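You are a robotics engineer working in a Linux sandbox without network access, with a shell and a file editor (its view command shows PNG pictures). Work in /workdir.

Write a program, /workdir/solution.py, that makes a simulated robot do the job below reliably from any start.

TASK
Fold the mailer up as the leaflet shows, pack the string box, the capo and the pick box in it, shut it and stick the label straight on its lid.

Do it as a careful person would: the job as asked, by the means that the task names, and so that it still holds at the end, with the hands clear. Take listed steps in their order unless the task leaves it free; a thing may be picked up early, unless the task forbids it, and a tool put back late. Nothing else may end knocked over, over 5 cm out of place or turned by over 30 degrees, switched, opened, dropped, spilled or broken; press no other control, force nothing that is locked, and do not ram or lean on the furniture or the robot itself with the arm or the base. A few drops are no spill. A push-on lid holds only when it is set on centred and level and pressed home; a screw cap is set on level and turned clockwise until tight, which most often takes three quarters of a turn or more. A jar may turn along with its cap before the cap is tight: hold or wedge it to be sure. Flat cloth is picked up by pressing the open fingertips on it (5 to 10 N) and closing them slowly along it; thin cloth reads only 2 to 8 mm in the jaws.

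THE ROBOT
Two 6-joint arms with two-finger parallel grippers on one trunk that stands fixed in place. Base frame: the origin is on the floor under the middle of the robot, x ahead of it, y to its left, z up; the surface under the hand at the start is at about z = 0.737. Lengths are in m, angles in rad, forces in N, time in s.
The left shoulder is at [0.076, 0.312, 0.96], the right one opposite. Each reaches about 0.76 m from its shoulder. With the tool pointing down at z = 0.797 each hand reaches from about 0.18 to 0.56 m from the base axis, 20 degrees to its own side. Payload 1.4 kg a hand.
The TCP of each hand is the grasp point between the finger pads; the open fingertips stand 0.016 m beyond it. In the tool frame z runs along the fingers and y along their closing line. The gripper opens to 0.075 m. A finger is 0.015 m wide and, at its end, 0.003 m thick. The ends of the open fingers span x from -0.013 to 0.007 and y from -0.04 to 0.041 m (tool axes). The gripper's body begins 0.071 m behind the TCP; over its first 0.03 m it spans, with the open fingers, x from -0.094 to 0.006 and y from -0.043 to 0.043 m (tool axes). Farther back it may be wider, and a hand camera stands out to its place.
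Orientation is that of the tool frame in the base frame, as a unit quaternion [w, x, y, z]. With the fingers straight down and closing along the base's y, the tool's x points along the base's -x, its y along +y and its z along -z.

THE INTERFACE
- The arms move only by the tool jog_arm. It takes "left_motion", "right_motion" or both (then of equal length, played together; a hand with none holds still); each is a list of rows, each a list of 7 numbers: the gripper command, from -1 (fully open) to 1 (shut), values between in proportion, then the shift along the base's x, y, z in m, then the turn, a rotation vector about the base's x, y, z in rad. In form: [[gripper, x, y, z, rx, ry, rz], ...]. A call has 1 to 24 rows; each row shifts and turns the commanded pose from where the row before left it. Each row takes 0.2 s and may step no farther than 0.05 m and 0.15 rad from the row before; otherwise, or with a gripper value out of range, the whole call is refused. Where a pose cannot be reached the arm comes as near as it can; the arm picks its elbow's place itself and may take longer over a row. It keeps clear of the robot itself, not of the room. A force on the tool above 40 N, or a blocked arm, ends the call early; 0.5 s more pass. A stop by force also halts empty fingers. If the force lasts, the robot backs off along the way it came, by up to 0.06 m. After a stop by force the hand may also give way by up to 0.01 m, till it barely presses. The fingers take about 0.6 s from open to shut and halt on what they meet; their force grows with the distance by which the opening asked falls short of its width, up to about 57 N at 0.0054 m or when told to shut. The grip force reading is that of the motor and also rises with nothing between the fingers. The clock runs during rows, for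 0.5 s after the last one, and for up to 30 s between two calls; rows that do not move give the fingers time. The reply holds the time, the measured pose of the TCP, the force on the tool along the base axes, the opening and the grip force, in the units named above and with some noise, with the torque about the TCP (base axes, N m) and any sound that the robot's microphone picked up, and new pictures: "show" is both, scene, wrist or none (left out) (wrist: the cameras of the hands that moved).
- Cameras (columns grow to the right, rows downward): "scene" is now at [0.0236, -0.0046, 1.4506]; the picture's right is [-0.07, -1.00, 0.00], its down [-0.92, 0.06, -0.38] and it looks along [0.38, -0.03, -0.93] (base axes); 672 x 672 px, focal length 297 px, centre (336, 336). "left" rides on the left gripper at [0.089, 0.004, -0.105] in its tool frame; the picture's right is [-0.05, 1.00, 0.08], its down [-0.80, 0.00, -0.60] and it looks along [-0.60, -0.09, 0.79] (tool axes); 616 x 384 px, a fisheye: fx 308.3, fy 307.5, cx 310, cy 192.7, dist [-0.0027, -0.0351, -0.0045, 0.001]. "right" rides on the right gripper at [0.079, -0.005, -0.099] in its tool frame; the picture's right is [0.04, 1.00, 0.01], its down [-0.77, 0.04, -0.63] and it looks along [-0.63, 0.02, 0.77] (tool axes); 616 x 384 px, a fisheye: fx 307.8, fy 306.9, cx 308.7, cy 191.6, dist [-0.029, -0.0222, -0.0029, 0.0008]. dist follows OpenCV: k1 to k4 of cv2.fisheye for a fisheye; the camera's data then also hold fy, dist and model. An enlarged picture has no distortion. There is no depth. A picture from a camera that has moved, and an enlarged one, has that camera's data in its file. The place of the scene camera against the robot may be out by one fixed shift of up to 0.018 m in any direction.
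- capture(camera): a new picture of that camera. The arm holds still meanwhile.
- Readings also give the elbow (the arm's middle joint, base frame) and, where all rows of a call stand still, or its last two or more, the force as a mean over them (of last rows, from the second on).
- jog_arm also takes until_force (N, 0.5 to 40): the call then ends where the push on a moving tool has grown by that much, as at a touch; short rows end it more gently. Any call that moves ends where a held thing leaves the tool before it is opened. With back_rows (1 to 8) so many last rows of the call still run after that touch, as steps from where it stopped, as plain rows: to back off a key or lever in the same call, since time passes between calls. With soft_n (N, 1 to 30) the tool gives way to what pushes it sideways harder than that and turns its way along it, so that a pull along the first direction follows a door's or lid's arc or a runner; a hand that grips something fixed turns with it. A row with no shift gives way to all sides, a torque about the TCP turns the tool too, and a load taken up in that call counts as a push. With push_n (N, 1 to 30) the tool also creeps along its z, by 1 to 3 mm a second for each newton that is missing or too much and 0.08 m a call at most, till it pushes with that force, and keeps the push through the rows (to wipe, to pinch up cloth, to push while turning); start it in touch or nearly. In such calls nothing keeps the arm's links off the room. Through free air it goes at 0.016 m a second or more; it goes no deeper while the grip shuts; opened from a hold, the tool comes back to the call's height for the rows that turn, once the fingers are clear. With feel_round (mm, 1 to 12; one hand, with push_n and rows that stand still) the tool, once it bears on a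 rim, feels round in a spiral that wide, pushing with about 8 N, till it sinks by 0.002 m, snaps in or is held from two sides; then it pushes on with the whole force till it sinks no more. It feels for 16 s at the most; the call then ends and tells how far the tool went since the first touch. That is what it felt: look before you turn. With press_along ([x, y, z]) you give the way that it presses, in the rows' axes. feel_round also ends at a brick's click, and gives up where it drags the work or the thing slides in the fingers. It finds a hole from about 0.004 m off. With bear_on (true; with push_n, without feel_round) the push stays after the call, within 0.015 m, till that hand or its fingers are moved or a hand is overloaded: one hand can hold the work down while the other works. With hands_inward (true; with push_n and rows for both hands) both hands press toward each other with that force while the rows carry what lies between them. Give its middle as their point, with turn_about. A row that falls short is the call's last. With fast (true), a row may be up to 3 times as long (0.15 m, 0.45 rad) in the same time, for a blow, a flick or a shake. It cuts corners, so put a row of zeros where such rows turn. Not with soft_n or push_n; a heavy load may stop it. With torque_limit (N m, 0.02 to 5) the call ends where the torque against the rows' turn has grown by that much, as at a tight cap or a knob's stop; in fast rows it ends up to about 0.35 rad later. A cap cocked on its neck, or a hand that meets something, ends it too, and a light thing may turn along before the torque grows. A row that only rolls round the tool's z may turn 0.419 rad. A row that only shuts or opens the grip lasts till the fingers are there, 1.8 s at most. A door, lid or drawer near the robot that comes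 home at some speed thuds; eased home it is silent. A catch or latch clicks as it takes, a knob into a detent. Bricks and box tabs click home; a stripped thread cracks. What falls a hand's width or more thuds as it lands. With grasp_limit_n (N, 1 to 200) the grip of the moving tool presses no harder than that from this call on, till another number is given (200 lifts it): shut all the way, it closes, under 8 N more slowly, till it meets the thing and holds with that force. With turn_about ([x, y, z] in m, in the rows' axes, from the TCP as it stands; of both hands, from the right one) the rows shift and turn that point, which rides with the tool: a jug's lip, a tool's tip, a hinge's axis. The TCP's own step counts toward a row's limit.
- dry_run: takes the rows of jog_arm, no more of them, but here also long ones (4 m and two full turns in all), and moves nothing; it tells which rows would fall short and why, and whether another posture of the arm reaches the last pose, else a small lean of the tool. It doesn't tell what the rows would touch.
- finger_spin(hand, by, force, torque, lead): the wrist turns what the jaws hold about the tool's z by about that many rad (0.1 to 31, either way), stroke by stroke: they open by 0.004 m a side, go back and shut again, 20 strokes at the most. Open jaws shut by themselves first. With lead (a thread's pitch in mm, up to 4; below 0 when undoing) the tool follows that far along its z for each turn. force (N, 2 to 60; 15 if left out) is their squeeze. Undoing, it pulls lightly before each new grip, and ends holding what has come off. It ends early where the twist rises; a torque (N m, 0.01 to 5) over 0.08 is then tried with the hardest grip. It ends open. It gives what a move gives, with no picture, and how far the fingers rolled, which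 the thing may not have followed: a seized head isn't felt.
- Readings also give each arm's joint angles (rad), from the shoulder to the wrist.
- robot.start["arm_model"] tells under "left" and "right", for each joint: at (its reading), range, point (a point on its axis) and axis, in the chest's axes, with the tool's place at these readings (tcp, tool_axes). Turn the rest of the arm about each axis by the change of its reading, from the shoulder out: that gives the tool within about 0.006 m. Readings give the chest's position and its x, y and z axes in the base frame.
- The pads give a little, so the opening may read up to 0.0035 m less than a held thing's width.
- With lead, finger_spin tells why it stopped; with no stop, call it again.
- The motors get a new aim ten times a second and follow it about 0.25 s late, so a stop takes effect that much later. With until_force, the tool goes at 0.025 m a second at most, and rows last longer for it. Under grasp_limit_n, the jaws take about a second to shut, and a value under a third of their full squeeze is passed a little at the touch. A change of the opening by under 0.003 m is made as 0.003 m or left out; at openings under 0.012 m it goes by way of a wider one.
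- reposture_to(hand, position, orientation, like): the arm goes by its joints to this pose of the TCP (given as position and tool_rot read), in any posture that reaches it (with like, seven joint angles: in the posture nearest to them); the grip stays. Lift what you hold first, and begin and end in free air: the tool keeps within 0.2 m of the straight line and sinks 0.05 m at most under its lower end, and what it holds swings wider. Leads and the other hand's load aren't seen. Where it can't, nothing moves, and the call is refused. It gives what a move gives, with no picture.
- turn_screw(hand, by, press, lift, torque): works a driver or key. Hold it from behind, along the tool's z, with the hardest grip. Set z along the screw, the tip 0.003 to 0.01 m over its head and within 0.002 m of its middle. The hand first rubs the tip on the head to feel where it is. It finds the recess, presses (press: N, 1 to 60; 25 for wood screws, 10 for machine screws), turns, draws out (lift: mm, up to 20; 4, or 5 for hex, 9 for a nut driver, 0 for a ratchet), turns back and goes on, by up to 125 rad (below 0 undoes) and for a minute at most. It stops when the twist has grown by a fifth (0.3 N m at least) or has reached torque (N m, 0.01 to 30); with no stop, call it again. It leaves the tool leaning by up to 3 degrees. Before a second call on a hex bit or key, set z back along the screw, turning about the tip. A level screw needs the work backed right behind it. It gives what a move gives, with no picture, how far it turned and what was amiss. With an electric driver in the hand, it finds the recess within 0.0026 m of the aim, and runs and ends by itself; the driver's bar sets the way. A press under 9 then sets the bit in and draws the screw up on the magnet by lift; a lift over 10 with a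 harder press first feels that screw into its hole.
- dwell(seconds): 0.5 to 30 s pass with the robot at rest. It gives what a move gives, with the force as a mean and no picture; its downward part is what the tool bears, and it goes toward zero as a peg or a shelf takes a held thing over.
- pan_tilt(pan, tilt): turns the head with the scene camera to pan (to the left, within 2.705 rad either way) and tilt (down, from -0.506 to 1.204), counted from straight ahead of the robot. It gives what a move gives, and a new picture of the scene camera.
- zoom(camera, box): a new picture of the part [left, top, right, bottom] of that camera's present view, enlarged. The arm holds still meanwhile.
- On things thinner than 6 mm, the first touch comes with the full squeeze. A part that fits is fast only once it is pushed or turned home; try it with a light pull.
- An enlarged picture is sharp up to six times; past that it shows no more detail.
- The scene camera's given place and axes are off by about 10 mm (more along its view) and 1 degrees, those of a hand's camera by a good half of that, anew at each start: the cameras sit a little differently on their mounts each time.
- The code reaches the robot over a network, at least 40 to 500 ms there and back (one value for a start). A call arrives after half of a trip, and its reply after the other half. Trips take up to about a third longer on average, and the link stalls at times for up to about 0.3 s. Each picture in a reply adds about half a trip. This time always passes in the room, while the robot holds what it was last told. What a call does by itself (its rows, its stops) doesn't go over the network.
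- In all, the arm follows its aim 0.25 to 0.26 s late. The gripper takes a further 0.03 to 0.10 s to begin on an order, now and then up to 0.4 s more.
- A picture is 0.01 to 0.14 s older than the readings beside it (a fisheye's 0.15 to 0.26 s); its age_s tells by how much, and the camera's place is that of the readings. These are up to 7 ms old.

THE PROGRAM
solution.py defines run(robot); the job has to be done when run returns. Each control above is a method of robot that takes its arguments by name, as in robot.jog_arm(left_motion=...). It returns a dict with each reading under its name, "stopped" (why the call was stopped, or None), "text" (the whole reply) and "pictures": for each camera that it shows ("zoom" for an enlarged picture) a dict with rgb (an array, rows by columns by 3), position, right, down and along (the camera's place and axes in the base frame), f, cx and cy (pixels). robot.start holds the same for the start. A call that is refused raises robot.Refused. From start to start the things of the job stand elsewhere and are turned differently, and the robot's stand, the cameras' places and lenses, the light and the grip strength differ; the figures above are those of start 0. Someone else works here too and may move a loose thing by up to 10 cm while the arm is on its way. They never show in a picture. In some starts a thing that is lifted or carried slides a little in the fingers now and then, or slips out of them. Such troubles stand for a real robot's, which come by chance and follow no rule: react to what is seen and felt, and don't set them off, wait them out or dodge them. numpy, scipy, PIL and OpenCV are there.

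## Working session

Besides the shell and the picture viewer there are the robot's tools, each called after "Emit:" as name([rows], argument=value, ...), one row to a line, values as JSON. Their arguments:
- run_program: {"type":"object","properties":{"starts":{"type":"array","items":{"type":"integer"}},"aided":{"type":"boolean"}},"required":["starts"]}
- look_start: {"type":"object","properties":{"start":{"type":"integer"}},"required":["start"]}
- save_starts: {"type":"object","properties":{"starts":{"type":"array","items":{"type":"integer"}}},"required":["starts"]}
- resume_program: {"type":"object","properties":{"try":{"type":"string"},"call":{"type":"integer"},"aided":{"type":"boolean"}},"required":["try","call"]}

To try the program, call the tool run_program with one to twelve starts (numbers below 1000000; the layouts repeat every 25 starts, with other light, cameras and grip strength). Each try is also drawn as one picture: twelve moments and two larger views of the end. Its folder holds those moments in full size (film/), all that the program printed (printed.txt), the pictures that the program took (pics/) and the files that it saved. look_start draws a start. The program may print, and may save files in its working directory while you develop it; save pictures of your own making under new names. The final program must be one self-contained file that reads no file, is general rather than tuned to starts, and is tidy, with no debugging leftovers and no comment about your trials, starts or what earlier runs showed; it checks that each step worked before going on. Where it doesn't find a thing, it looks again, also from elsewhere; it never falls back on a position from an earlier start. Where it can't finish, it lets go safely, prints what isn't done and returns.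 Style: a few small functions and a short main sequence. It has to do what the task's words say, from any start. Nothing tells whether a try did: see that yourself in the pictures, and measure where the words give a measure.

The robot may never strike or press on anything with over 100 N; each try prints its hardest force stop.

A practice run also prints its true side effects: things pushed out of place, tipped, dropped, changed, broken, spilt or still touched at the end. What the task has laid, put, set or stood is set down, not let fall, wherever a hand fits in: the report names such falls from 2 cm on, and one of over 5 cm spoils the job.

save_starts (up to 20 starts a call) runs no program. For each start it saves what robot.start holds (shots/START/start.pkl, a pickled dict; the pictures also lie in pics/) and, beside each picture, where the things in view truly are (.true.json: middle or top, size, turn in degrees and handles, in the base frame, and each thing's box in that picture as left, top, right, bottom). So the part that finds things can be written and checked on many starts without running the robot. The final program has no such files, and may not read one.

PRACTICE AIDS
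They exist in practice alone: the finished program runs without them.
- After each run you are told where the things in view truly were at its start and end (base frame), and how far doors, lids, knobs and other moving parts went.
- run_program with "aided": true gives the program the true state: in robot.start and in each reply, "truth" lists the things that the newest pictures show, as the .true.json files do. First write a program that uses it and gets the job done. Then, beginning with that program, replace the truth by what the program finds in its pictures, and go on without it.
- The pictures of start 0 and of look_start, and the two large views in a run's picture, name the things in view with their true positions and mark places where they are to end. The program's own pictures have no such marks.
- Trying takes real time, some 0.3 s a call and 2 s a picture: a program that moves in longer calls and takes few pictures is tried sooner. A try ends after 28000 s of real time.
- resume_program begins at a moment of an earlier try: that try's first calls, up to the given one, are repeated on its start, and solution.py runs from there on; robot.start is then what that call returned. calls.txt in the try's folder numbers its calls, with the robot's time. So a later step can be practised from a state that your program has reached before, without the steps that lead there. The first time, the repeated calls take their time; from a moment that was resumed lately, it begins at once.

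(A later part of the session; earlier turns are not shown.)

Emit:
run_program(starts=[0,3,9,12,16], aided=true)

```text
start 0: the program ran to its end; ended at 1300 s after 644 calls; force stops 1, the hardest at 40 N; side effects: none; picture: runs/101_start0/film.png
truly, at the start (base frame, m): mailer middle [0.401, -0.107, 0.739], turned -34.0 degrees; string box middle [0.373, 0.289, 0.752], turned -86.0 degrees; mailer inside top [0.403, -0.104, 0.74], turned -34.0 degrees; capo middle [0.459, 0.3, 0.753], turned -82.0 degrees; pick box middle [0.559, 0.306, 0.753], turned -177.0 degrees; label middle [0.484, -0.361, 0.812], turned -83.0 degrees; mailer left front ear middle [0.251, -0.112, 0.739], turned to -0.0 degrees (shut 90.0, open 0.0); mailer left outer wall middle [0.296, -0.037, 0.739], turned to 0.0 degrees (shut 90.0, open 0.0); mailer left wall top middle [0.27, -0.02, 0.739], turned to 0.0 degrees (shut 90.0, open 0.0); mailer left inner wall middle [0.245, -0.003, 0.739], turned to 0.0 degrees (shut 90.0, open 0.0); mailer front wall middle [0.352, -0.181, 0.739], turned to 0.0 degrees (shut 90.0, open 0.0); mailer left back ear middle [0.348, 0.034, 0.739], turned to 0.0 degrees (shut 90.0, open 0.0); mailer back wall middle [0.45, -0.033, 0.739], turned to -0.0 degrees (shut 90.0, open 0.0); mailer left lid wing middle [0.41, 0.101, 0.739], turned to 0.0 degrees (shut 90.0, open 0.0); mailer right front ear middle [0.454, -0.248, 0.739], turned to -0.0 degrees (shut 90.0, open 0.0); black player clock key middle [0.105, 0.75, 0.788], slid to -0.0 (shut 0.0, open 0.003)
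truly, at the end (base frame, m): mailer middle [0.46, 0.213, 0.761], turned -65.0 degrees; string box middle [0.373, 0.289, 0.752], turned -86.0 degrees; mailer inside top [0.464, 0.214, 0.762], turned -65.0 degrees; capo middle [0.459, 0.3, 0.753], turned -82.0 degrees; pick box middle [0.559, 0.306, 0.753], turned -177.0 degrees; label middle [0.484, -0.361, 0.812], turned -83.0 degrees; empty can middle [0.146, -0.712, 0.953], turned -176.0 degrees; empty can middle [0.061, -0.719, 0.953], turned -176.0 degrees; mailer left inner wall middle [0.408, 0.323, 0.844], turned to -1.1 degrees (shut 90.0, open 0.0); mailer left wall top middle [0.403, 0.334, 0.817], turned to 68.0 degrees (shut 90.0, open 0.0); mailer left outer wall middle [0.41, 0.318, 0.793], turned to 39.1 degrees (shut 90.0, open 0.0); mailer left front ear middle [0.386, 0.278, 0.803], turned to 89.2 degrees (shut 90.0, open 0.0); mailer left back ear middle [0.462, 0.318, 0.808], turned to 79.1 degrees (shut 90.0, open 0.0); mailer left lid wing middle [0.511, 0.338, 0.884], turned to -1.5 degrees (shut 90.0, open 0.0); chess clock middle [0.047, 0.74, 0.752], turned -171.0 degrees; spares tray middle [0.459, 0.3, 0.742], turned -82.0 degrees
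truly, parts that move: mailer left front ear turns from 90 (shut) to 0 (open) degrees: -0 at the start, -21.2 to 172 on the way, 89.2 at the end; mailer left outer wall turns from 90 (shut) to 0 (open) degrees: 0 at the start, -2 to 79.6 on the way, 39.1 at the end; mailer left wall top turns from 90 (shut) to 0 (open) degrees: 0 at the start, 0 to 157.1 on the way, 68 at the end; mailer left inner wall turns from 90 (shut) to 0 (open) degrees: 0 at the start, -4.6 to 13.3 on the way, -1.1 at the end; mailer front wall turns from 90 (shut) to 0 (open) degrees: 0 at the start, 0 to 143.2 on the way, 80.8 at the end; mailer left back ear turns from 90 (shut) to 0 (open) degrees: 0 at the start, -3.2 to 169.4 on the way, 79.1 at the end; mailer back wall turns from 90 (shut) to 0 (open) degrees: -0 at the start, -0 to 143.3 on the way, 73.8 at the end; mailer left lid wing turns from 90 (shut) to 0 (open) degrees: 0 at the start, -1.5 to 9.2 on the way, -1.5 at the end

start 3: the program ran to its end; ended at 557 s after 311 calls; force stops 0; side effects: none; picture: runs/101_start3/film.png
truly, at the start (base frame, m): mailer middle [0.443, 0.141, 0.745], turned -94.0 degrees; string box middle [0.322, 0.443, 0.757], turned -77.0 degrees; mailer inside top [0.447, 0.141, 0.746], turned -94.0 degrees; capo middle [0.409, 0.468, 0.76], turned -74.0 degrees; pick box middle [0.505, 0.491, 0.759], turned 2.0 degrees; label middle [0.565, -0.142, 0.818], turned -80.0 degrees; mailer right front ear middle [0.346, 0.026, 0.745], turned to -0.0 degrees (shut 90.0, open 0.0); mailer left front ear middle [0.364, 0.269, 0.745], turned to -0.0 degrees (shut 90.0, open 0.0); mailer left inner wall middle [0.456, 0.328, 0.745], turned to 0.0 degrees (shut 90.0,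 open 0.0); mailer left wall top middle [0.454, 0.298, 0.745], turned to 0.0 degrees (shut 90.0, open 0.0); spares tray middle [0.409, 0.468, 0.749], turned -74.0 degrees; mailer front wall middle [0.354, 0.148, 0.745], turned to 0.0 degrees (shut 90.0, open 0.0); mailer left outer wall middle [0.452, 0.267, 0.745], turned to 0.0 degrees (shut 90.0, open 0.0); mailer right outer wall middle [0.434, 0.016, 0.745], turned to 0.0 degrees (shut 90.0, open 0.0); mailer right wall top middle [0.431, -0.015, 0.745], turned to 0.0 degrees (shut 90.0, open 0.0); mailer right inner wall middle [0.429, -0.045, 0.745], turned to 0.0 degrees (shut 90.0, open 0.0)
truly, at the end (base frame, m): mailer middle [0.437, 0.059, 0.745], turned -78.0 degrees; string box middle [0.322, 0.443, 0.757], turned -77.0 degrees; mailer inside top [0.441, 0.06, 0.746], turned -78.0 degrees; capo middle [0.409, 0.468, 0.76], turned -74.0 degrees; pick box middle [0.505, 0.491, 0.759], turned 2.0 degrees; label middle [0.565, -0.142, 0.818], turned -80.0 degrees; empty can middle [0.284, -0.597, 0.965], turned -166.0 degrees; empty can middle [0.202, -0.617, 0.965], turned -166.0 degrees; spares tray middle [0.409, 0.468, 0.749], turned -74.0 degrees; mailer right front ear middle [0.388, -0.076, 0.768], turned to -12.2 degrees (shut 90.0, open 0.0); mailer left inner wall middle [0.398, 0.242, 0.746], turned to 1.1 degrees (shut 90.0, open 0.0); mailer right inner wall middle [0.476, -0.124, 0.745], turned to 0.2 degrees (shut 90.0, open 0.0); mailer left front ear middle [0.341, 0.163, 0.769], turned to -3.0 degrees (shut 90.0, open 0.0); mailer right wall top middle [0.47, -0.094, 0.745], turned to -0.3 degrees (shut 90.0, open 0.0); mailer left wall top middle [0.404, 0.212, 0.745], turned to 1.1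 degrees (shut 90.0, open 0.0); mailer left lid wing middle [0.468, 0.175, 0.861], turned to -0.9 degrees (shut 90.0, open 0.0)
truly, parts that move: mailer right front ear turns from 90 (shut) to 0 (open) degrees: -0 at the start, -27.9 to -0 on the way, -12.2 at the end; mailer left front ear turns from 90 (shut) to 0 (open) degrees: -0 at the start, -27.9 to 55.6 on the way, -3 at the end; mailer left inner wall turns from 90 (shut) to 0 (open) degrees: 0 at the start, 0 to 1.2 on the way, 1.1 at the end; mailer left wall top turns from 90 (shut) to 0 (open) degrees: 0 at the start, 0 to 1.3 on the way, 1.1 at the end; mailer front wall turns from 90 (shut) to 0 (open) degrees: 0 at the start, 0 to 146.4 on the way, 67.2 at the end; mailer left outer wall turns from 90 (shut) to 0 (open) degrees: 0 at the start, -1.3 to 0.1 on the way, 0 at the end; mailer right outer wall turns from 90 (shut) to 0 (open) degrees: 0 at the start, -0.2 to 0.3 on the way, 0 at the end; mailer right wall top turns from 90 (shut) to 0 (open) degrees: 0 at the start, -0.3 to 0.1 on the way, -0.3 at the end

start 9: the program ran to its end; ended at 661 s after 354 calls; force stops 0; side effects: none; picture: runs/101_start9/film.png
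truly, at the start (base frame, m): mailer middle [0.474, 0.046, 0.737], turned -94.0 degrees; string box middle [0.505, 0.445, 0.75], turned -99.0 degrees; mailer inside top [0.478, 0.046, 0.738], turned -94.0 degrees; capo middle [0.584, 0.437, 0.751], turned -96.0 degrees; pick box middle [0.653, 0.41, 0.75], turned 91.0 degrees; label middle [0.565, -0.272, 0.81], turned -91.0 degrees; empty can middle [0.176, -0.604, 0.957], turned 179.0 degrees; mailer right inner wall middle [0.461, -0.141, 0.737], turned to 0.0 degrees (shut 90.0, open 0.0); label feeder middle [0.603, -0.273, 0.773], turned -91.0 degrees; clock reset key middle [0.298, 0.823, 0.781], slid to -0.0 (shut 0.0, open 0.003); white player clock key middle [0.243, 0.839, 0.783], slid to -0.0 (shut 0.0, open 0.003); black player clock key middle [0.352, 0.806, 0.783], slid to -0.0 (shut 0.0, open 0.003); mailer right wall top middle [0.463, -0.11, 0.737], turned to 0.0 degrees (shut 90.0, open 0.0); mailer right front ear middle [0.378, -0.07, 0.737], turned to -0.0 degrees (shut 90.0, open 0.0); chess clock middle [0.298, 0.823, 0.749], turned 163.0 degrees; mailer right outer wall middle [0.465, -0.08, 0.737], turned to 0.0 degrees (shut 90.0, open 0.0)
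truly, at the end (base frame, m): mailer middle [0.441, -0.028, 0.737], turned -63.0 degrees; string box middle [0.505, 0.445, 0.75], turned -99.0 degrees; mailer inside top [0.445, -0.027, 0.738], turned -63.0 degrees; capo middle [0.584, 0.437, 0.751], turned -96.0 degrees; pick box middle [0.653, 0.41, 0.75], turned 91.0 degrees; label middle [0.565, -0.272, 0.81], turned -91.0 degrees; empty can middle [0.176, -0.604, 0.957], turned 179.0 degrees; empty can middle [0.091, -0.602, 0.957], turned 179.0 degrees; mailer right front ear middle [0.437, -0.167, 0.762], turned to -5.4 degrees (shut 90.0, open 0.0); mailer right inner wall middle [0.526, -0.195, 0.737], turned to -0.0 degrees (shut 90.0, open 0.0); chess clock middle [0.298, 0.823, 0.749], turned 163.0 degrees; black player clock key middle [0.352, 0.806, 0.783], slid to -0.0 (shut 0.0, open 0.003); mailer right wall top middle [0.512, -0.168, 0.737], turned to 0.1 degrees (shut 90.0, open 0.0); label feeder middle [0.603, -0.273, 0.773], turned -91.0 degrees; mailer front wall middle [0.384, -0.058, 0.764], turned to 84.0 degrees (shut 90.0, open 0.0); mailer right outer wall middle [0.498, -0.141, 0.737], turned to 0.1 degrees (shut 90.0, open 0.0)
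truly, parts that move: mailer right inner wall turns from 90 (shut) to 0 (open) degrees: 0 at the start, 0 to 0 on the way, -0 at the end; clock reset key slides from 0 (shut) to 3 (open) mm: -0 at the start, -0 to -0 on the way, -0 at the end; white player clock key slides from 0 (shut) to 3 (open) mm: -0 at the start, -0 to -0 on the way, -0 at the end; black player clock key slides from 0 (shut) to 3 (open) mm: -0 at the start, -0 to -0 on the way, -0 at the end; mailer right wall top turns from 90 (shut) to 0 (open) degrees: 0 at the start, 0 to 0.1 on the way, 0.1 at the end; mailer right front ear turns from 90 (shut) to 0 (open) degrees: -0 at the start, -17 to -0 on the way, -5.4 at the end; mailer right outer wall turns from 90 (shut) to 0 (open) degrees: 0 at the start, 0 to 0.5 on the way, 0.1 at the end; mailer left front ear turns from 90 (shut) to 0 (open) degrees: -0 at the start, -18.1 to 56.8 on the way, -3.1 at the end

start 12: the program ran to its end; ended at 1110 s after 573 calls; force stops 1, the hardest at 54 N; side effects: none; picture: runs/101_start12/film.png
truly, at the start (base frame, m): mailer middle [0.392, 0.035, 0.734], turned -69.0 degrees; string box middle [0.298, 0.412, 0.747], turned -89.0 degrees; mailer inside top [0.396, 0.037, 0.735], turned -69.0 degrees; capo middle [0.39, 0.419, 0.748], turned -86.0 degrees; pick box middle [0.475, 0.437, 0.747], turned 68.0 degrees; label middle [0.481, -0.266, 0.807], turned -85.0 degrees; mailer left inner wall middle [0.327, 0.21, 0.734], turned to 0.0 degrees (shut 90.0, open 0.0); spares tray middle [0.39, 0.419, 0.737], turned -86.0 degrees; label feeder middle [0.518, -0.262, 0.77], turned -85.0 degrees; mailer left wall top middle [0.337, 0.182, 0.734], turned to 0.0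 degrees (shut 90.0, open 0.0); mailer left outer wall middle [0.348, 0.153, 0.734], turned to 0.0 degrees (shut 90.0, open 0.0); mailer left front ear middle [0.267, 0.119, 0.734], turned to -0.0 degrees (shut 90.0, open 0.0); mailer left back ear middle [0.432, 0.18, 0.734], turned to 0.0 degrees (shut 90.0, open 0.0); sandwich press switch middle [0.621, -0.66, 0.92], turned to -7.0 degrees (shut -7.0, open 7.0); mailer left lid wing middle [0.521, 0.198, 0.734], turned to 0.0 degrees (shut 90.0, open 0.0); mailer right inner wall middle [0.458, -0.14, 0.734], turned to 0.0 degrees (shut 90.0, open 0.0)
truly, at the end (base frame, m): mailer middle [0.452, 0.232, 0.739], turned -60.0 degrees; string box middle [0.298, 0.412, 0.747], turned -89.0 degrees; mailer inside top [0.455, 0.234, 0.741], turned -60.0 degrees; capo middle [0.39, 0.419, 0.748], turned -86.0 degrees; pick box middle [0.475, 0.437, 0.747], turned 68.0 degrees; label middle [0.479, -0.276, 0.807], turned -79.0 degrees; mailer left inner wall middle [0.385, 0.349, 0.816], turned to 50.2 degrees (shut 90.0, open 0.0); mailer left wall top middle [0.383, 0.352, 0.787], turned to 3.2 degrees (shut 90.0, open 0.0); mailer left lid wing middle [0.484, 0.355, 0.859], turned to 62.1 degrees (shut 90.0, open 0.0); label feeder middle [0.517, -0.269, 0.77], turned -79.0 degrees; mailer left front ear middle [0.37, 0.297, 0.774], turned to 82.8 degrees (shut 90.0, open 0.0); mailer left outer wall middle [0.394, 0.333, 0.764], turned to 44.1 degrees (shut 90.0, open 0.0); spares tray middle [0.39, 0.419, 0.737], turned -86.0 degrees; mailer left back ear middle [0.446, 0.333, 0.778], turned to 95.1 degrees (shut 90.0, open 0.0); empty can middle [0.144, -0.669, 0.949], turned -173.0 degrees; mailer tuck flap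 middle [0.575, 0.292, 0.923], turned to -0.4 degrees (shut 90.0, open 0.0)
truly, parts that move: mailer left inner wall turns from 90 (shut) to 0 (open) degrees: 0 at the start, -5.1 to 121.9 on the way, 50.2 at the end; mailer left wall top turns from 90 (shut) to 0 (open) degrees: 0 at the start, -18.2 to 157.5 on the way, 3.2 at the end; mailer left outer wall turns from 90 (shut) to 0 (open) degrees: 0 at the start, -1.6 to 90.2 on the way, 44.1 at the end; mailer left front ear turns from 90 (shut) to 0 (open) degrees: -0 at the start, -26.3 to 140.6 on the way, 82.8 at the end; mailer left back ear turns from 90 (shut) to 0 (open) degrees: 0 at the start, -3.2 to 172 on the way, 95.1 at the end; sandwich press switch turns from -7 (shut) to 7 (open) degrees: -7 at the start, -7 to -7 on the way, -7 at the end; mailer left lid wing turns from 90 (shut) to 0 (open) degrees: 0 at the start, -5.3 to 65.6 on the way, 62.1 at the end; mailer right inner wall turns from 90 (shut) to 0 (open) degrees: 0 at the start, 0 to 1.1 on the way, 1.1 at the end

start 16: the program ran to its end; ended at 1651 s after 892 calls; force stops 1, the hardest at 40 N; side effects: none; picture: runs/101_start16/film.png
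truly, at the start (base frame, m): mailer middle [0.458, -0.009, 0.751], turned -65.0 degrees; string box middle [0.412, 0.392, 0.766], turned -88.0 degrees; mailer inside top [0.461, -0.007, 0.753], turned -65.0 degrees; capo middle [0.495, 0.399, 0.766], turned -85.0 degrees; pick box middle [0.56, 0.431, 0.765], turned -104.0 degrees; label middle [0.554, -0.277, 0.825], turned -81.0 degrees; mailer left inner wall middle [0.38, 0.162, 0.751], turned to 0.0 degrees (shut 90.0, open 0.0); mailer left wall top middle [0.393, 0.134, 0.751], turned to 0.0 degrees (shut 90.0, open 0.0); mailer left outer wall middle [0.405, 0.106, 0.751], turned to 0.0 degrees (shut 90.0, open 0.0); empty can middle [0.221, -0.644, 0.967], turned -173.0 degrees; mailer left front ear middle [0.327, 0.066, 0.751], turned to -0.0 degrees (shut 90.0, open 0.0); mailer left back ear middle [0.487, 0.139, 0.751], turned to 0.0 degrees (shut 90.0, open 0.0); spares tray middle [0.495, 0.399, 0.755], turned -85.0 degrees; mailer left lid wing middle [0.575, 0.163, 0.751], turned to 0.0 degrees (shut 90.0, open 0.0); mailer front wall middle [0.377, -0.046, 0.751], turned to 0.0 degrees (shut 90.0, open 0.0); mailer right front ear middle [0.429, -0.156, 0.751], turned to -0.0 degrees (shut 90.0, open 0.0)
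truly, at the end (base frame, m): mailer middle [0.465, 0.029, 0.751], turned -115.0 degrees; string box middle [0.443, -0.013, 0.764], turned 154.0 degrees; mailer inside top [0.469, 0.028, 0.753], turned -115.0 degrees; capo middle [0.585, 0.398, 0.766], turned -85.0 degrees; pick box middle [0.497, 0.074, 0.763], turned 157.0 degrees; label middle [0.554, -0.277, 0.825], turned -81.0 degrees; empty can middle [0.221, -0.644, 0.967], turned -173.0 degrees; empty can middle [0.136, -0.654, 0.967], turned -173.0 degrees; black player clock key middle [0.187, 0.74, 0.793], slid to -0.0 (shut 0.0, open 0.003); clock reset key middle [0.136, 0.75, 0.79], slid to -0.0 (shut 0.0, open 0.003); chess clock middle [0.136, 0.75, 0.761], turned 168.0 degrees; white player clock key middle [0.085, 0.761, 0.793], slid to -0.0 (shut 0.0, open 0.003); spares tray middle [0.502, 0.4, 0.755], turned -85.0 degrees; label feeder middle [0.591, -0.271, 0.787], turned -81.0 degrees; mailer right lid wing middle [0.475, -0.094, 0.868], turned to 1.3 degrees (shut 90.0, open 0.0); cookery book middle [0.277, -0.708, 0.608], turned -173.0 degrees
truly, parts that move: mailer left inner wall turns from 90 (shut) to 0 (open) degrees: 0 at the start, -3.7 to 122.1 on the way, 98.4 at the end; mailer left wall top turns from 90 (shut) to 0 (open) degrees: 0 at the start, -5 to 153 on the way, 82 at the end; mailer left outer wall turns from 90 (shut) to 0 (open) degrees: 0 at the start, -2.3 to 100.4 on the way, 89.6 at the end; mailer left front ear turns from 90 (shut) to 0 (open) degrees: -0 at the start, -18.7 to 167 on the way, 89.5 at the end; mailer left back ear turns from 90 (shut) to 0 (open) degrees: 0 at the start, -3.2 to 167.7 on the way, 89.5 at the end; mailer left lid wing turns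 from 90 (shut) to 0 (open) degrees: 0 at the start, -1.4 to 4 on the way, 0 at the end; mailer front wall turns from 90 (shut) to 0 (open) degrees: 0 at the start, 0 to 142.2 on the way, 89.3 at the end; mailer right front ear turns from 90 (shut) to 0 (open) degrees: -0 at the start, -16.8 to 132 on the way, 89.5 at the end
```

```bash
cd /workdir; cat > tr <<'E'
#!/bin/sh
# tr RUN [from [to]]
grep -v ' see \| best \|MOVE\|locate' runs/$1*/trace.txt | awk -v a=${2:-0} -v b=${3:-99999} '$1>=a && $1<=b' | sed 's/err \[ *-\?[01] *-\?[01] *-\?[01]\]//; s/  */ /g' | cut -c1-190
E
chmod +x tr; ./tr 101_start16 60
```

```text
70 bearings (0.458 -0.008 -65) 
70 table [290. -15. 749.6] leaflet [775. 115. 749.6]
71 look (0.458 -0.008 -65) 
71 - raising the front wall 0 t=102
78 done F10/11 (0.448 0.061 -77) err [ 0 -15 4] 
82 look (0.448 0.076 -81) 
90 done F13/13 (0.450 0.060 -90) err [1 3 1] 
94 look (0.449 0.056 -92) 
94 plan 0 7s l[-134 -82 25] t6@180 c@-90 | r[ 20 -48 21] t15@5 c@-85
110 peak (0.449 0.056 -92) fearL=56 front=44
114 done F6/16 (0.449 0.056 -92) fearL=9 front=16
118 look (0.449 0.055 -92) fearL=9~19
118 - raising the front wall 1 t=196
118 plan 0 1s l[ -19 -106 58] t40@-141 c@165 | r[40 10 21] t30@2 c@-88
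155 done F13/21 (0.446 0.057 -92) err [-4 2 0] fearL=-3 fearR=-5 front=84
159 look (0.451 0.055 -92) 
159 - raising the back wall 0 t=249
159 plan 0 1s l[-134 82 25] t10@-127 c@-89 | r[20 48 21] t15@-58 c@-119
187 peak (0.452 0.056 -92) err [2 1 0] back=53 bearL=56
191 done F6/15 (0.452 0.056 -92) err [2 1 0] back=20 bearL=9
195 look (0.451 0.055 -92) 
195 - raising the back wall 1 t=311
206 done F13/14 (0.450 0.020 -74) err [ 0 9 -1] 
210 look (0.453 0.012 -71) 
210 plan 1 7s l[-160 191 59] t64@-174 c@-85 | r[ 0 -15 21] t43@-118 c@-118
220 peak (0.454 0.014 -72) back=102 front=77 lid=8 wingL=4
221 done F3/18 (0.454 0.014 -72) back=52 wingL=1
225 look (0.454 0.013 -71) lid=8~-0
225 - raising the back wall 2 t=370
225 plan 0 0s l[-106 206 126] t68@-177 c@-88 | r[200 0 21] t15@-139 c@-108
236 peak (0.454 0.013 -71) back=142 bearR=-13 front=75 lid=25 wingL=-1
237 done F8/27 (0.454 0.013 -71) bearR=-1 lid=12
241 look (0.454 0.013 -71) back=142~85 bearL=9~-3
241 - folding the left front ear in 0 t=407
241 why l 0 cost 14.0 d3.4 slack 666@1/2 table 8@7/2 card -2@7/8 | [-121 8 3] t30@-139 c@-49
241 why r 0 cost 33.1 d4.9 slack 776@7/2 table 6@7/3 card -4@7/11 | [126 -34 3] t43@-49 c@-87
243 no room
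243 why l 47 cost 43.5 d1.8 slack 300@0/2 table -2@1/26 robot 12@0/26 card -5@8/6 | [-113 -24 23] t34@159 c@-164
243 why l 38 cost 46.6 d1.5 slack 300@0/2 table -2@1/26 robot 12@0/26 card -7@10/13 | [-112 -24 23] t29@166 c@-166
243 why r 1194 cost 4.8 d4.3 slack 806@0/4 table 6@1/3 card 5@1/3 | [125 0 0] t43@-19 c@-57
243 why r 1086 cost 5.0 d3.6 slack 775@0/3 table 8@1/3 card 3@1/11 | [125 0 0] t30@-19 c@-53
243 folding the left front ear in: it is not seen where it was
245 done F2/3 (0.453 0.013 -71) bearL=-3
248 LOOK FAILED
248 look (0.453 0.013 -71) bearL=-3~9
248 - folding the left front ear in 0 t=428
248 why l 0 cost 20.1 d6.8 slack 285@1/3 table 2@7/2 robot 11@2/37 card -2@8/5 | [-121 8 3] t55@-139 c@-49
248 why r 0 cost 33.1 d4.9 slack 776@7/2 table 6@7/3 card -4@7/11 | [126 -34 3] t43@-49 c@-87
256 done F9/13 (0.430 -0.000 -90) err [-5 0 -5] 
262 LOOK FAILED
262 look (0.430 -0.000 -90) err [-5 0 -5] 
262 plan 0 14s l[-158 -122 35] t45@180 c@-129 | r[125 0 21] t15@-19 c@-138
264 folding the left front ear in: it is not seen where it was
266 done F2/3 (0.435 0.000 -85) back=80
269 LOOK FAILED
269 look (0.435 0.000 -85) back=80~142
269 - folding the left front ear in 0 t=485
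278 done F14/17 (0.415 0.060 -100) err [ -4 -14 2] back=75
282 look (0.420 0.075 -101) 
290 done F14/11 (0.410 0.060 -114) err [2 6 2] 
294 look (0.409 0.055 -117) 
294 plan 4 9s l[-133 -150 38] t25@-180 c@-6 | r[40 0 21] t43@-35 c@-102
297 folding the left front ear in: it is not seen where it was
299 done F2/2 (0.408 0.055 -117) lid=10
301 look (0.409 0.055 -117) 
301 - folding the left front ear in 0 t=550
301 plan 4 2s l[-134 -148 39] t25@180 c@-3 | r[40 0 21] t43@-33 c@-100
312 peak (0.410 0.055 -116) fearL=167 front=81
313 done F2/17 (0.410 0.055 -116) fearL=93
318 look (0.411 0.056 -117) err [2 0 0] 
318 - folding the left back ear in 0 t=586
329 done F15/18 (0.429 -0.004 -104) err [-9 16 0] 
333 look (0.440 -0.019 -103) 
342 done F11/13 (0.430 -0.000 -90) err [ 4 -5 -3] 
346 look (0.427 0.006 -86) 
346 plan 0 9s l[-148 107 50] t25@-180 c@-36 | r[60 0 21] t43@-33 c@-71
356 peak (0.430 0.008 -86) bearL=168
357 done F3/19 (0.430 0.008 -86) bearL=94
361 look (0.430 0.009 -86) 
361 - folding the right front ear in 0 t=667
361 plan 3 2s r[ 135 -140 48] t25@-0 c@176 | l[-125 0 21] t15@-124 c@-34
370 ! ['the right forearm leant on something, up to 10 N']
371 ! ['the right forearm leant on something, up to 12 N']
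371 peak (0.430 0.009 -86) TILT 5 fearR=125 front=83 outerL=5
372 ! ['the right forearm leant on something, up to 10 N']
372 done F19/3 (0.430 0.009 -86) fearR=70 outerL=-0
376 look (0.430 0.009 -86) 
376 - folding the right front ear in 1 t=696
376 plan 3 2s r[148 -30 66] t23@7 c@175 | l[-125 0 21] t15@-124 c@-34
387 ! ['the right forearm leant on something, up to 12 N']
388 ! ['the right forearm leant on something, up to 10 N']
388 peak (0.430 0.010 -86) TILT 5 fearR=126 front=78 outerL=5
389 ! ['the right forearm leant on something, up to 10 N']
389 done F18/3 (0.430 0.010 -86) fearR=75 front=73 outerL=-0
393 look (0.432 0.010 -85) front=73~82
393 - folding the right front ear in 2 t=726
393 plan 3 2s r[145 -30 72] t23@9 c@174 | l[-125 0 21] t15@-125 c@-35
402 ! ['the right forearm leant on something, up to 10 N']
403 ! ['the right forearm leant on something, up to 8 N']
403 peak (0.432 0.010 -85) TILT 2 fearR=132 outerL=2
404 ! ['the right forearm leant on something, up to 8 N']
404 done F19/2 (0.432 0.010 -85) fearR=79 outerL=-0
408 look (0.433 0.011 -85) fearR=78~-0
408 - folding the right back ear in 0 t=757
410 no room
410 why r 43 cost inf d1.5 slack 370@0/3 table -1@1/26 label -15@0/26 feeder -50@1/26 card -8@4/22 | [110 24 23] t29@-14 c@-4
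410 why r 52 cost inf d1.8 slack 370@0/3 table -1@1/26 label -15@0/26 feeder -50@1/26 card -6@1/23 | [111 24 23] t34@-21 c@-2
410 why l 55 cost 0.2 d0.2 slack 1037@0/3 table 10@1/3 card 10@1/3 | [-40 0 0] t15@-125 c@174
410 why l 64 cost 0.2 d0.2 slack 944@0/3 table 10@1/3 card 9@1/3 | [-40 0 0] t15@-95 c@175
410 folding the right back ear in: it is not seen where it was
412 done F4/1 (0.432 0.010 -85) 
414 look (0.433 0.011 -85) 
414 - folding the right back ear in 0 t=778
422 done F12/11 (0.430 0.060 -90) err [ -4 -11 -1] 
426 look (0.435 0.072 -89) 
426 plan 0 8s r[150 106 51] t25@0 c@-122 | l[-40 0 21] t30@-125 c@-125
428 folding the right back ear in: it is not seen where it was
430 done F4/4 (0.434 0.071 -89) 
432 look (0.435 0.072 -89) 
432 - folding the right back ear in 0 t=820
432 plan 0 3s r[150 106 50] t25@0 c@-119 | l[-40 0 21] t30@-121 c@-121
442 peak (0.436 0.071 -89) err [2 0 0] back=69 bearR=165
443 done F19/2 (0.436 0.071 -89) err [2 0 0] bearR=93
447 look (0.436 0.071 -89) err [2 0 0] bearR=93~111
447 - folding the left side wall 0 t=850
447 plan 5 1s l[-195 -8 25] t6@-180 c@-90 | r[40 0 21] t15@-91 c@-122
464 peak (0.434 0.071 -89) bearL=98 fearL=98 innerL=10 topL=153
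468 peak (0.434 0.071 -89) bearL=94 fearL=92 innerL=-4 outerL=64 topL=41
469 ! ['the left forearm leant on something, up to 8 N']
469 done F7/22 (0.434 0.071 -89) back=65 innerL=1 outerL=33 topL=66
473 look (0.435 0.072 -89) 
473 - folding the left side wall 1 t=907
473 plan 0 0s l[-127 -12 74] t13@-112 c@-89 | r[40 0 21] t30@-61 c@-95
475 folding the left side wall: it is not seen where it was
477 done F1/3 (0.434 0.071 -89) 
479 look (0.435 0.072 -89) 
479 - folding the left side wall 1 t=925
479 plan 0 0s l[-127 -12 74] t13@-112 c@-89 | r[40 0 21] t30@-61 c@-95
495 ! stopped in row 2 (right hand): the force on the tool passed its limit at 40 N (the reading []
495 folding the left side wall: an arm was stopped on its way
496 done F20/20 (0.433 0.075 -89) err [-2 6 0] back=74 bearL=116 innerL=14 outerL=54 topL=81
500 look (0.436 0.068 -89) bearL=116~94 innerL=14~1 topL=81~91
500 - folding the left side wall 2 t=961
500 plan 0 0s l[-109 -17 94] t21@-103 c@-88 | r[40 0 21] t30@-61 c@-95
545 done F29/25 (0.436 0.073 -89) err [-1 3 0] back=81 bearL=88 fearL=90 front=83 innerL=70 topL=42
550 LOOK FAILED
550 look (0.436 0.073 -89) err [-1 3 0] back=81~74 bearL=88~116 front=83~74 innerL=70~96 outerL=54~90 topL=42~84
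550 - folding the left side wall 3 t=1048
550 plan 0 0s l[-109 -27 94] t21@-103 c@-88 | r[60 0 21] t30@-91 c@-125
586 ! ['heard: click, click']
589 done F26/25 (0.438 0.075 -89) err [1 5 0] back=88 front=88 innerL=100 outerL=90 topL=79
593 look (0.439 0.071 -89) back=88~81 topL=79~24
593 - folding the right side wall 0 t=1124
593 plan 0 1s r[195 -8 25] t10@-53 c@-91 | l[-95 -45 76] t20@-90 c@-90
595 folding the right side wall: it is not seen where it was
597 done F1/2 (0.438 0.071 -89) 
599 look (0.439 0.071 -89) 
599 - folding the right side wall 0 t=1141
599 plan 0 2s r[195 -8 25] t10@-53 c@-91 | l[-95 -45 76] t20@-90 c@-90
624 peak (0.439 0.070 -89) bearL=90 bearR=104 fearR=104 innerL=98 innerR=12 topL=83 topR=157
628 peak (0.439 0.070 -89) bearR=93 fearR=87 innerR=-4 outerR=70 topR=35
629 done F25/10 (0.439 0.070 -89) fearR=82 innerR=2 outerR=36 topR=64
633 look (0.437 0.069 -89) innerL=99 topL=81 topR=64~73
633 - folding the right side wall 1 t=1212
633 plan 5 1s r[125 -32 77] t28@-81 c@-93 | l[-95 -45 76] t20@-90 c@-90
653 ! ['heard: click, click']
656 done F27/27 (0.438 0.067 -89) err [ 2 -1 0] bearR=90 fearR=90 innerL=97 innerR=96 outerR=90 topL=84 topR=83
660 look (0.436 0.068 -90) fearR=90~82 topL=82 topR=83~-7
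662 look (0.436 0.068 -90) 
662 - packing the string box 0 t=1259
679 done F2/2 (0.435 0.068 -90) lid=2
686 look (0.435 0.068 -89) lid=2~10
689 look (0.435 0.068 -90) 
689 - packing the pick box 0 t=1302
692 packing the pick box: it is not seen where it was
694 done F3/1 (0.434 0.067 -90) 
697 look (0.435 0.068 -90) 
697 - packing the pick box 0 t=1316
710 packing the pick box: it is not seen where it was
711 done F3/1 (0.434 0.067 -90) err [-5 12 4] back=89
717 look (0.441 0.057 -95) 
717 - packing the pick box 0 t=1352
720 packing the pick box: it is not seen where it was
722 done F2/1 (0.441 0.057 -96) 
725 look (0.441 0.057 -96) 
725 - packing the pick box 0 t=1365
737 packing the pick box: it is not seen where it was
738 done F3/2 (0.441 0.057 -96) err [-6 16 7] front=89
744 look (0.450 0.042 -104) 
744 - packing the pick box 0 t=1401
747 packing the pick box: it is not seen where it was
749 done F3/2 (0.449 0.042 -104) 
752 look (0.450 0.042 -104) 
752 - packing the pick box 0 t=1415
764 packing the pick box: it is not seen where it was
765 done F4/2 (0.449 0.042 -104) err [-5 7 4] 
771 look (0.456 0.036 -109) 
771 - packing the pick box 0 t=1450
774 packing the pick box: it is not seen where it was
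776 done F4/2 (0.455 0.035 -109) 
779 look (0.456 0.036 -109) 
779 - packing the pick box 0 t=1464
792 packing the pick box: it is not seen where it was
793 done F3/2 (0.455 0.035 -109) err [-4 4 3] 
799 look (0.461 0.032 -113) 
799 - packing the pick box 0 t=1501
802 packing the pick box: it is not seen where it was
804 done F3/2 (0.461 0.032 -112) 
807 look (0.461 0.032 -112) 
807 - packing the pick box 0 t=1515
820 packing the pick box: it is not seen where it was
821 done F4/2 (0.461 0.032 -112) err [-2 3 2] 
827 look (0.466 0.030 -115) 
827 - packing the pick box 0 t=1553
830 packing the pick box: it is not seen where it was
832 done F3/2 (0.465 0.029 -115) 
835 look (0.466 0.030 -115) 
835 - packing the pick box 0 t=1567
852 done F3/2 (0.466 0.030 -115) 
856 look (0.466 0.030 -115) 
859 look (0.466 0.030 -115) 
859 - packing the capo 0 t=1600
862 packing the capo: it is not seen where it was
864 done F2/2 (0.465 0.029 -115) 
867 look (0.466 0.030 -115) 
867 - packing the capo 0 t=1613
867 no plan 
867 why l 187 cost inf d3.7 slack 79@5/3 table 18@2/2 tray -3@2/0 card -5@10/38 | [-193 -28 82] t15@-0 c@-0
867 why l 195 cost inf d9.6 slack 79@5/3 table 13@2/2 tray -7@2/0 card -5@10/38 | [-193 -28 82] t15@-0 c@-0
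867 packing the capo: the arms have no room for a move
869 done F1/2 (0.465 0.029 -115) 
872 look (0.466 0.030 -115) 
872 - packing the capo 1 t=1621
872 no plan 
872 why l 187 cost inf d3.7 slack 81@5/3 table 18@2/2 tray -3@2/0 card -5@10/38 | [-193 -28 82] t15@-0 c@-0
872 why l 195 cost inf d9.6 slack 81@5/3 table 13@2/2 tray -7@2/0 card -5@10/38 | [-193 -28 82] t15@-0 c@-0
872 packing the capo: the arms have no room for a move
874 done F2/2 (0.465 0.029 -115) 
877 look (0.466 0.030 -115) 
877 - packing the capo 2 t=1628
877 no plan 
877 why l 187 cost inf d3.7 slack 80@5/3 table 18@2/2 tray -3@2/0 card -5@10/38 | [-193 -28 82] t15@-0 c@-0
877 why l 195 cost inf d9.6 slack 80@5/3 table 13@2/2 tray -7@2/0 card -5@10/38 | [-193 -28 82] t15@-0 c@-0
877 packing the capo: the arms have no room for a move
879 done F1/1 (0.465 0.029 -115) 
882 look (0.466 0.030 -115) 
882 - packing the capo 3 t=1636
882 no plan 
882 why l 187 cost inf d3.7 slack 81@5/3 table 18@2/2 tray -3@2/0 card -5@10/38 | [-193 -28 82] t15@-0 c@-0
882 why l 195 cost inf d9.6 slack 81@5/3 table 13@2/2 tray -7@2/0 card -5@10/38 | [-193 -28 82] t15@-0 c@-0
882 packing the capo: the arms have no room for a move
884 done F1/2 (0.465 0.029 -115) 
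887 look (0.466 0.030 -115) 
887 - packing the capo 4 t=1643
887 no plan 
887 why l 187 cost inf d3.7 slack 81@5/3 table 18@2/2 tray -3@2/0 card -5@10/38 | [-193 -28 82] t15@-0 c@-0
887 why l 195 cost inf d9.6 slack 81@5/3 table 13@2/2 tray -7@2/0 card -5@10/38 | [-193 -28 82] t15@-0 c@-0
887 packing the capo: the arms have no room for a move
889 done F1/1 (0.465 0.029 -115) 
892 look (0.466 0.030 -115) 
892 ERROR FAILED packing the capo: Trouble('packing the capo does not work') [('pack', 1707), ('persist', 1339)]
892 END FAILED packing the capo: Trouble('packing the capo does not work') t=1650 real 2286 cpu 185
```

```bash
cd /workdir; ./tr 101_start3 100 | grep -v why; echo; ./tr 101_start9 120 | grep -v why
```

```text
101 look (0.442 0.141 -94) 
101 - raising the front wall 1 t=154
101 plan 0 1s l[ -23 -106 58] t31@-120 c@-7 | r[15 10 21] t43@4 c@-86
135 done F13/22 (0.441 0.141 -94) err [-2 0 0] fearL=-3 fearR=-12 front=87
139 look (0.443 0.141 -94) fearR=-12~0
139 - raising the back wall 0 t=202
150 done F15/15 (0.430 0.080 -82) err [-3 22 -3] 
154 look (0.434 0.058 -79) 
154 plan 0 5s l[-134 82 25] t6@-178 c@-90 | r[20 48 21] t15@-26 c@35
173 peak (0.436 0.058 -79) back=53 bearL=55
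177 done F6/17 (0.436 0.058 -79) back=20 bearL=9
181 look (0.435 0.058 -79) 
181 - raising the back wall 1 t=280
181 plan 0 1s l[-160 193 54] t64@-161 c@-75 | r[ 0 -15 21] t30@-71 c@-8
192 peak (0.432 0.058 -79) err [-3 1 0] back=104 front=80 lid=8 wingL=5
193 done F3/17 (0.432 0.058 -79) err [-3 1 0] back=53 wingL=1
197 look (0.434 0.057 -79) bearL=9~2 lid=8~-0
197 - raising the back wall 2 t=312
197 plan 0 1s l[-106 201 131] t80@-177 c@-87 | r[186 0 21] t30@-101 c@-135
209 peak (0.435 0.057 -79) bearR=-15 front=77 lid=23 wingL=-1
211 done F14/27 (0.435 0.057 -79) bearR=-2 lid=12
215 look (0.436 0.057 -79) back=53~84 bearL=9~-3
215 - raising the back wall 3 t=350
215 plan 0 1s l[-106 201 131] t80@-177 c@-87 | r[186 0 21] t30@-101 c@-135
217 raising the back wall: it is not seen where it was
219 done F2/3 (0.435 0.057 -79) bearL=-3
221 look (0.436 0.057 -79) back=53~83
221 - raising the back wall 3 t=364
221 plan 0 1s l[-106 201 131] t80@-177 c@-87 | r[186 0 21] t30@-101 c@-135
232 peak (0.435 0.057 -79) bearR=-15 front=74 lid=24
234 done F14/26 (0.435 0.057 -79) bearR=-3 lid=12
238 look (0.436 0.058 -79) back=53~85
238 - raising the back wall 4 t=402
238 plan 0 1s l[-106 201 131] t80@-177 c@-87 | r[186 0 21] t30@-72 c@-162
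250 peak (0.436 0.057 -78) bearR=-16 front=71 lid=24
252 done F14/24 (0.436 0.057 -78) bearR=-4 lid=13
256 look (0.437 0.058 -78) back=53~86
256 - raising the back wall 5 t=440
256 plan 0 1s l[-106 201 131] t80@-177 c@-87 | r[186 0 21] t30@-72 c@-162
268 peak (0.436 0.058 -78) bearR=-16 front=68 lid=25
270 done F14/27 (0.436 0.058 -78) bearR=-5 lid=13
274 look (0.437 0.058 -78) back=53~86
274 - raising the back wall 6 t=479
274 plan 0 1s l[-106 201 131] t80@-177 c@-87 | r[186 0 21] t30@-72 c@-162
286 peak (0.437 0.058 -78) bearR=-16 lid=25
288 done F14/25 (0.437 0.058 -78) bearR=-5 lid=14
292 look (0.437 0.059 -78) back=53~86
292 - raising the back wall 7 t=518
292 plan 0 1s l[-106 201 131] t80@-177 c@-87 | r[186 0 21] t30@-72 c@-162
305 peak (0.437 0.059 -78) bearR=-16 lid=26
307 done F15/26 (0.437 0.059 -78) bearR=-5 lid=14
311 look (0.437 0.059 -78) back=53~87
311 ERROR FAILED raising the back wall: Trouble('raising the back wall does not work') [('raise_wall', 1514), ('persist', 1339)]
311 END FAILED raising the back wall: Trouble('raising the back wall does not work') t=557 real 819 cpu 35

139 done F12/20 (0.467 0.047 -94) err [-8 2 0] fearL=-3 fearR=-6 front=84
143 look (0.473 0.046 -94) err [-2 1 0] 
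143 - raising the back wall 0 t=259
157 done F12/13 (0.450 0.020 -74) err [ 7 7 -2] 
160 look (0.435 0.010 -68) err [-2 1 0] 
160 plan 0 4s l[-134 82 25] t6@-180 c@-90 | r[20 48 21] t15@-56 c@-146
180 raising the back wall: the fingers close on nothing
181 done F27/15 (0.435 0.007 -68) err [-3 5 -1] 
185 look (0.437 0.002 -67) 
185 - raising the back wall 1 t=338
185 plan 0 1s l[-134 82 25] t6@180 c@-90 | r[20 48 21] t15@-83 c@-144
203 raising the back wall: the fingers close on nothing
204 done F27/16 (0.438 -0.004 -67) 
208 look (0.438 -0.003 -67) 
208 - raising the back wall 2 t=383
208 plan 0 1s l[-134 82 25] t6@180 c@-90 | r[20 48 21] t15@-53 c@-143
228 raising the back wall: the fingers close on nothing
229 done F26/13 (0.439 -0.010 -67) 
233 look (0.438 -0.008 -66) err [-2 1 0] 
233 - raising the back wall 3 t=431
233 plan 0 1s l[-134 82 25] t6@180 c@-90 | r[20 48 21] t15@-54 c@-144
253 raising the back wall: the fingers close on nothing
254 done F26/16 (0.438 -0.010 -66) err [-3 6 -1] 
258 look (0.439 -0.015 -65) err [-2 1 0] 
258 - raising the back wall 4 t=478
258 plan 0 1s l[-134 82 25] t6@180 c@-90 | r[20 48 21] t15@-85 c@-146
277 raising the back wall: the fingers close on nothing
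278 done F26/16 (0.441 -0.021 -65) 
282 look (0.440 -0.021 -65) err [-2 0 0] 
282 - raising the back wall 5 t=524
282 plan 0 1s l[-134 82 25] t6@180 c@-90 | r[20 48 21] t15@-55 c@-145
302 raising the back wall: the fingers close on nothing
303 done F29/15 (0.442 -0.027 -64) 
307 look (0.441 -0.026 -64) err [-2 1 0] 
307 - raising the back wall 6 t=571
307 plan 0 1s l[-134 82 25] t6@-180 c@-90 | r[20 48 21] t15@-56 c@-146
326 raising the back wall: the fingers close on nothing
327 done F27/16 (0.441 -0.030 -64) err [-1 -2 0] 
331 look (0.440 -0.027 -64) err [-2 1 0] 
331 - raising the back wall 7 t=616
331 plan 0 1s l[-134 82 25] t6@-180 c@-90 | r[20 48 21] t15@-56 c@-146
349 raising the back wall: the fingers close on nothing
350 done F29/14 (0.441 -0.030 -63) 
354 look (0.439 -0.028 -63) err [-2 0 0] 
354 ERROR FAILED raising the back wall: Trouble('raising the back wall does not work') [('raise_wall', 1514), ('persist', 1339)]
354 END FAILED raising the back wall: Trouble('raising the back wall does not work') t=661 real 983 cpu 37
```

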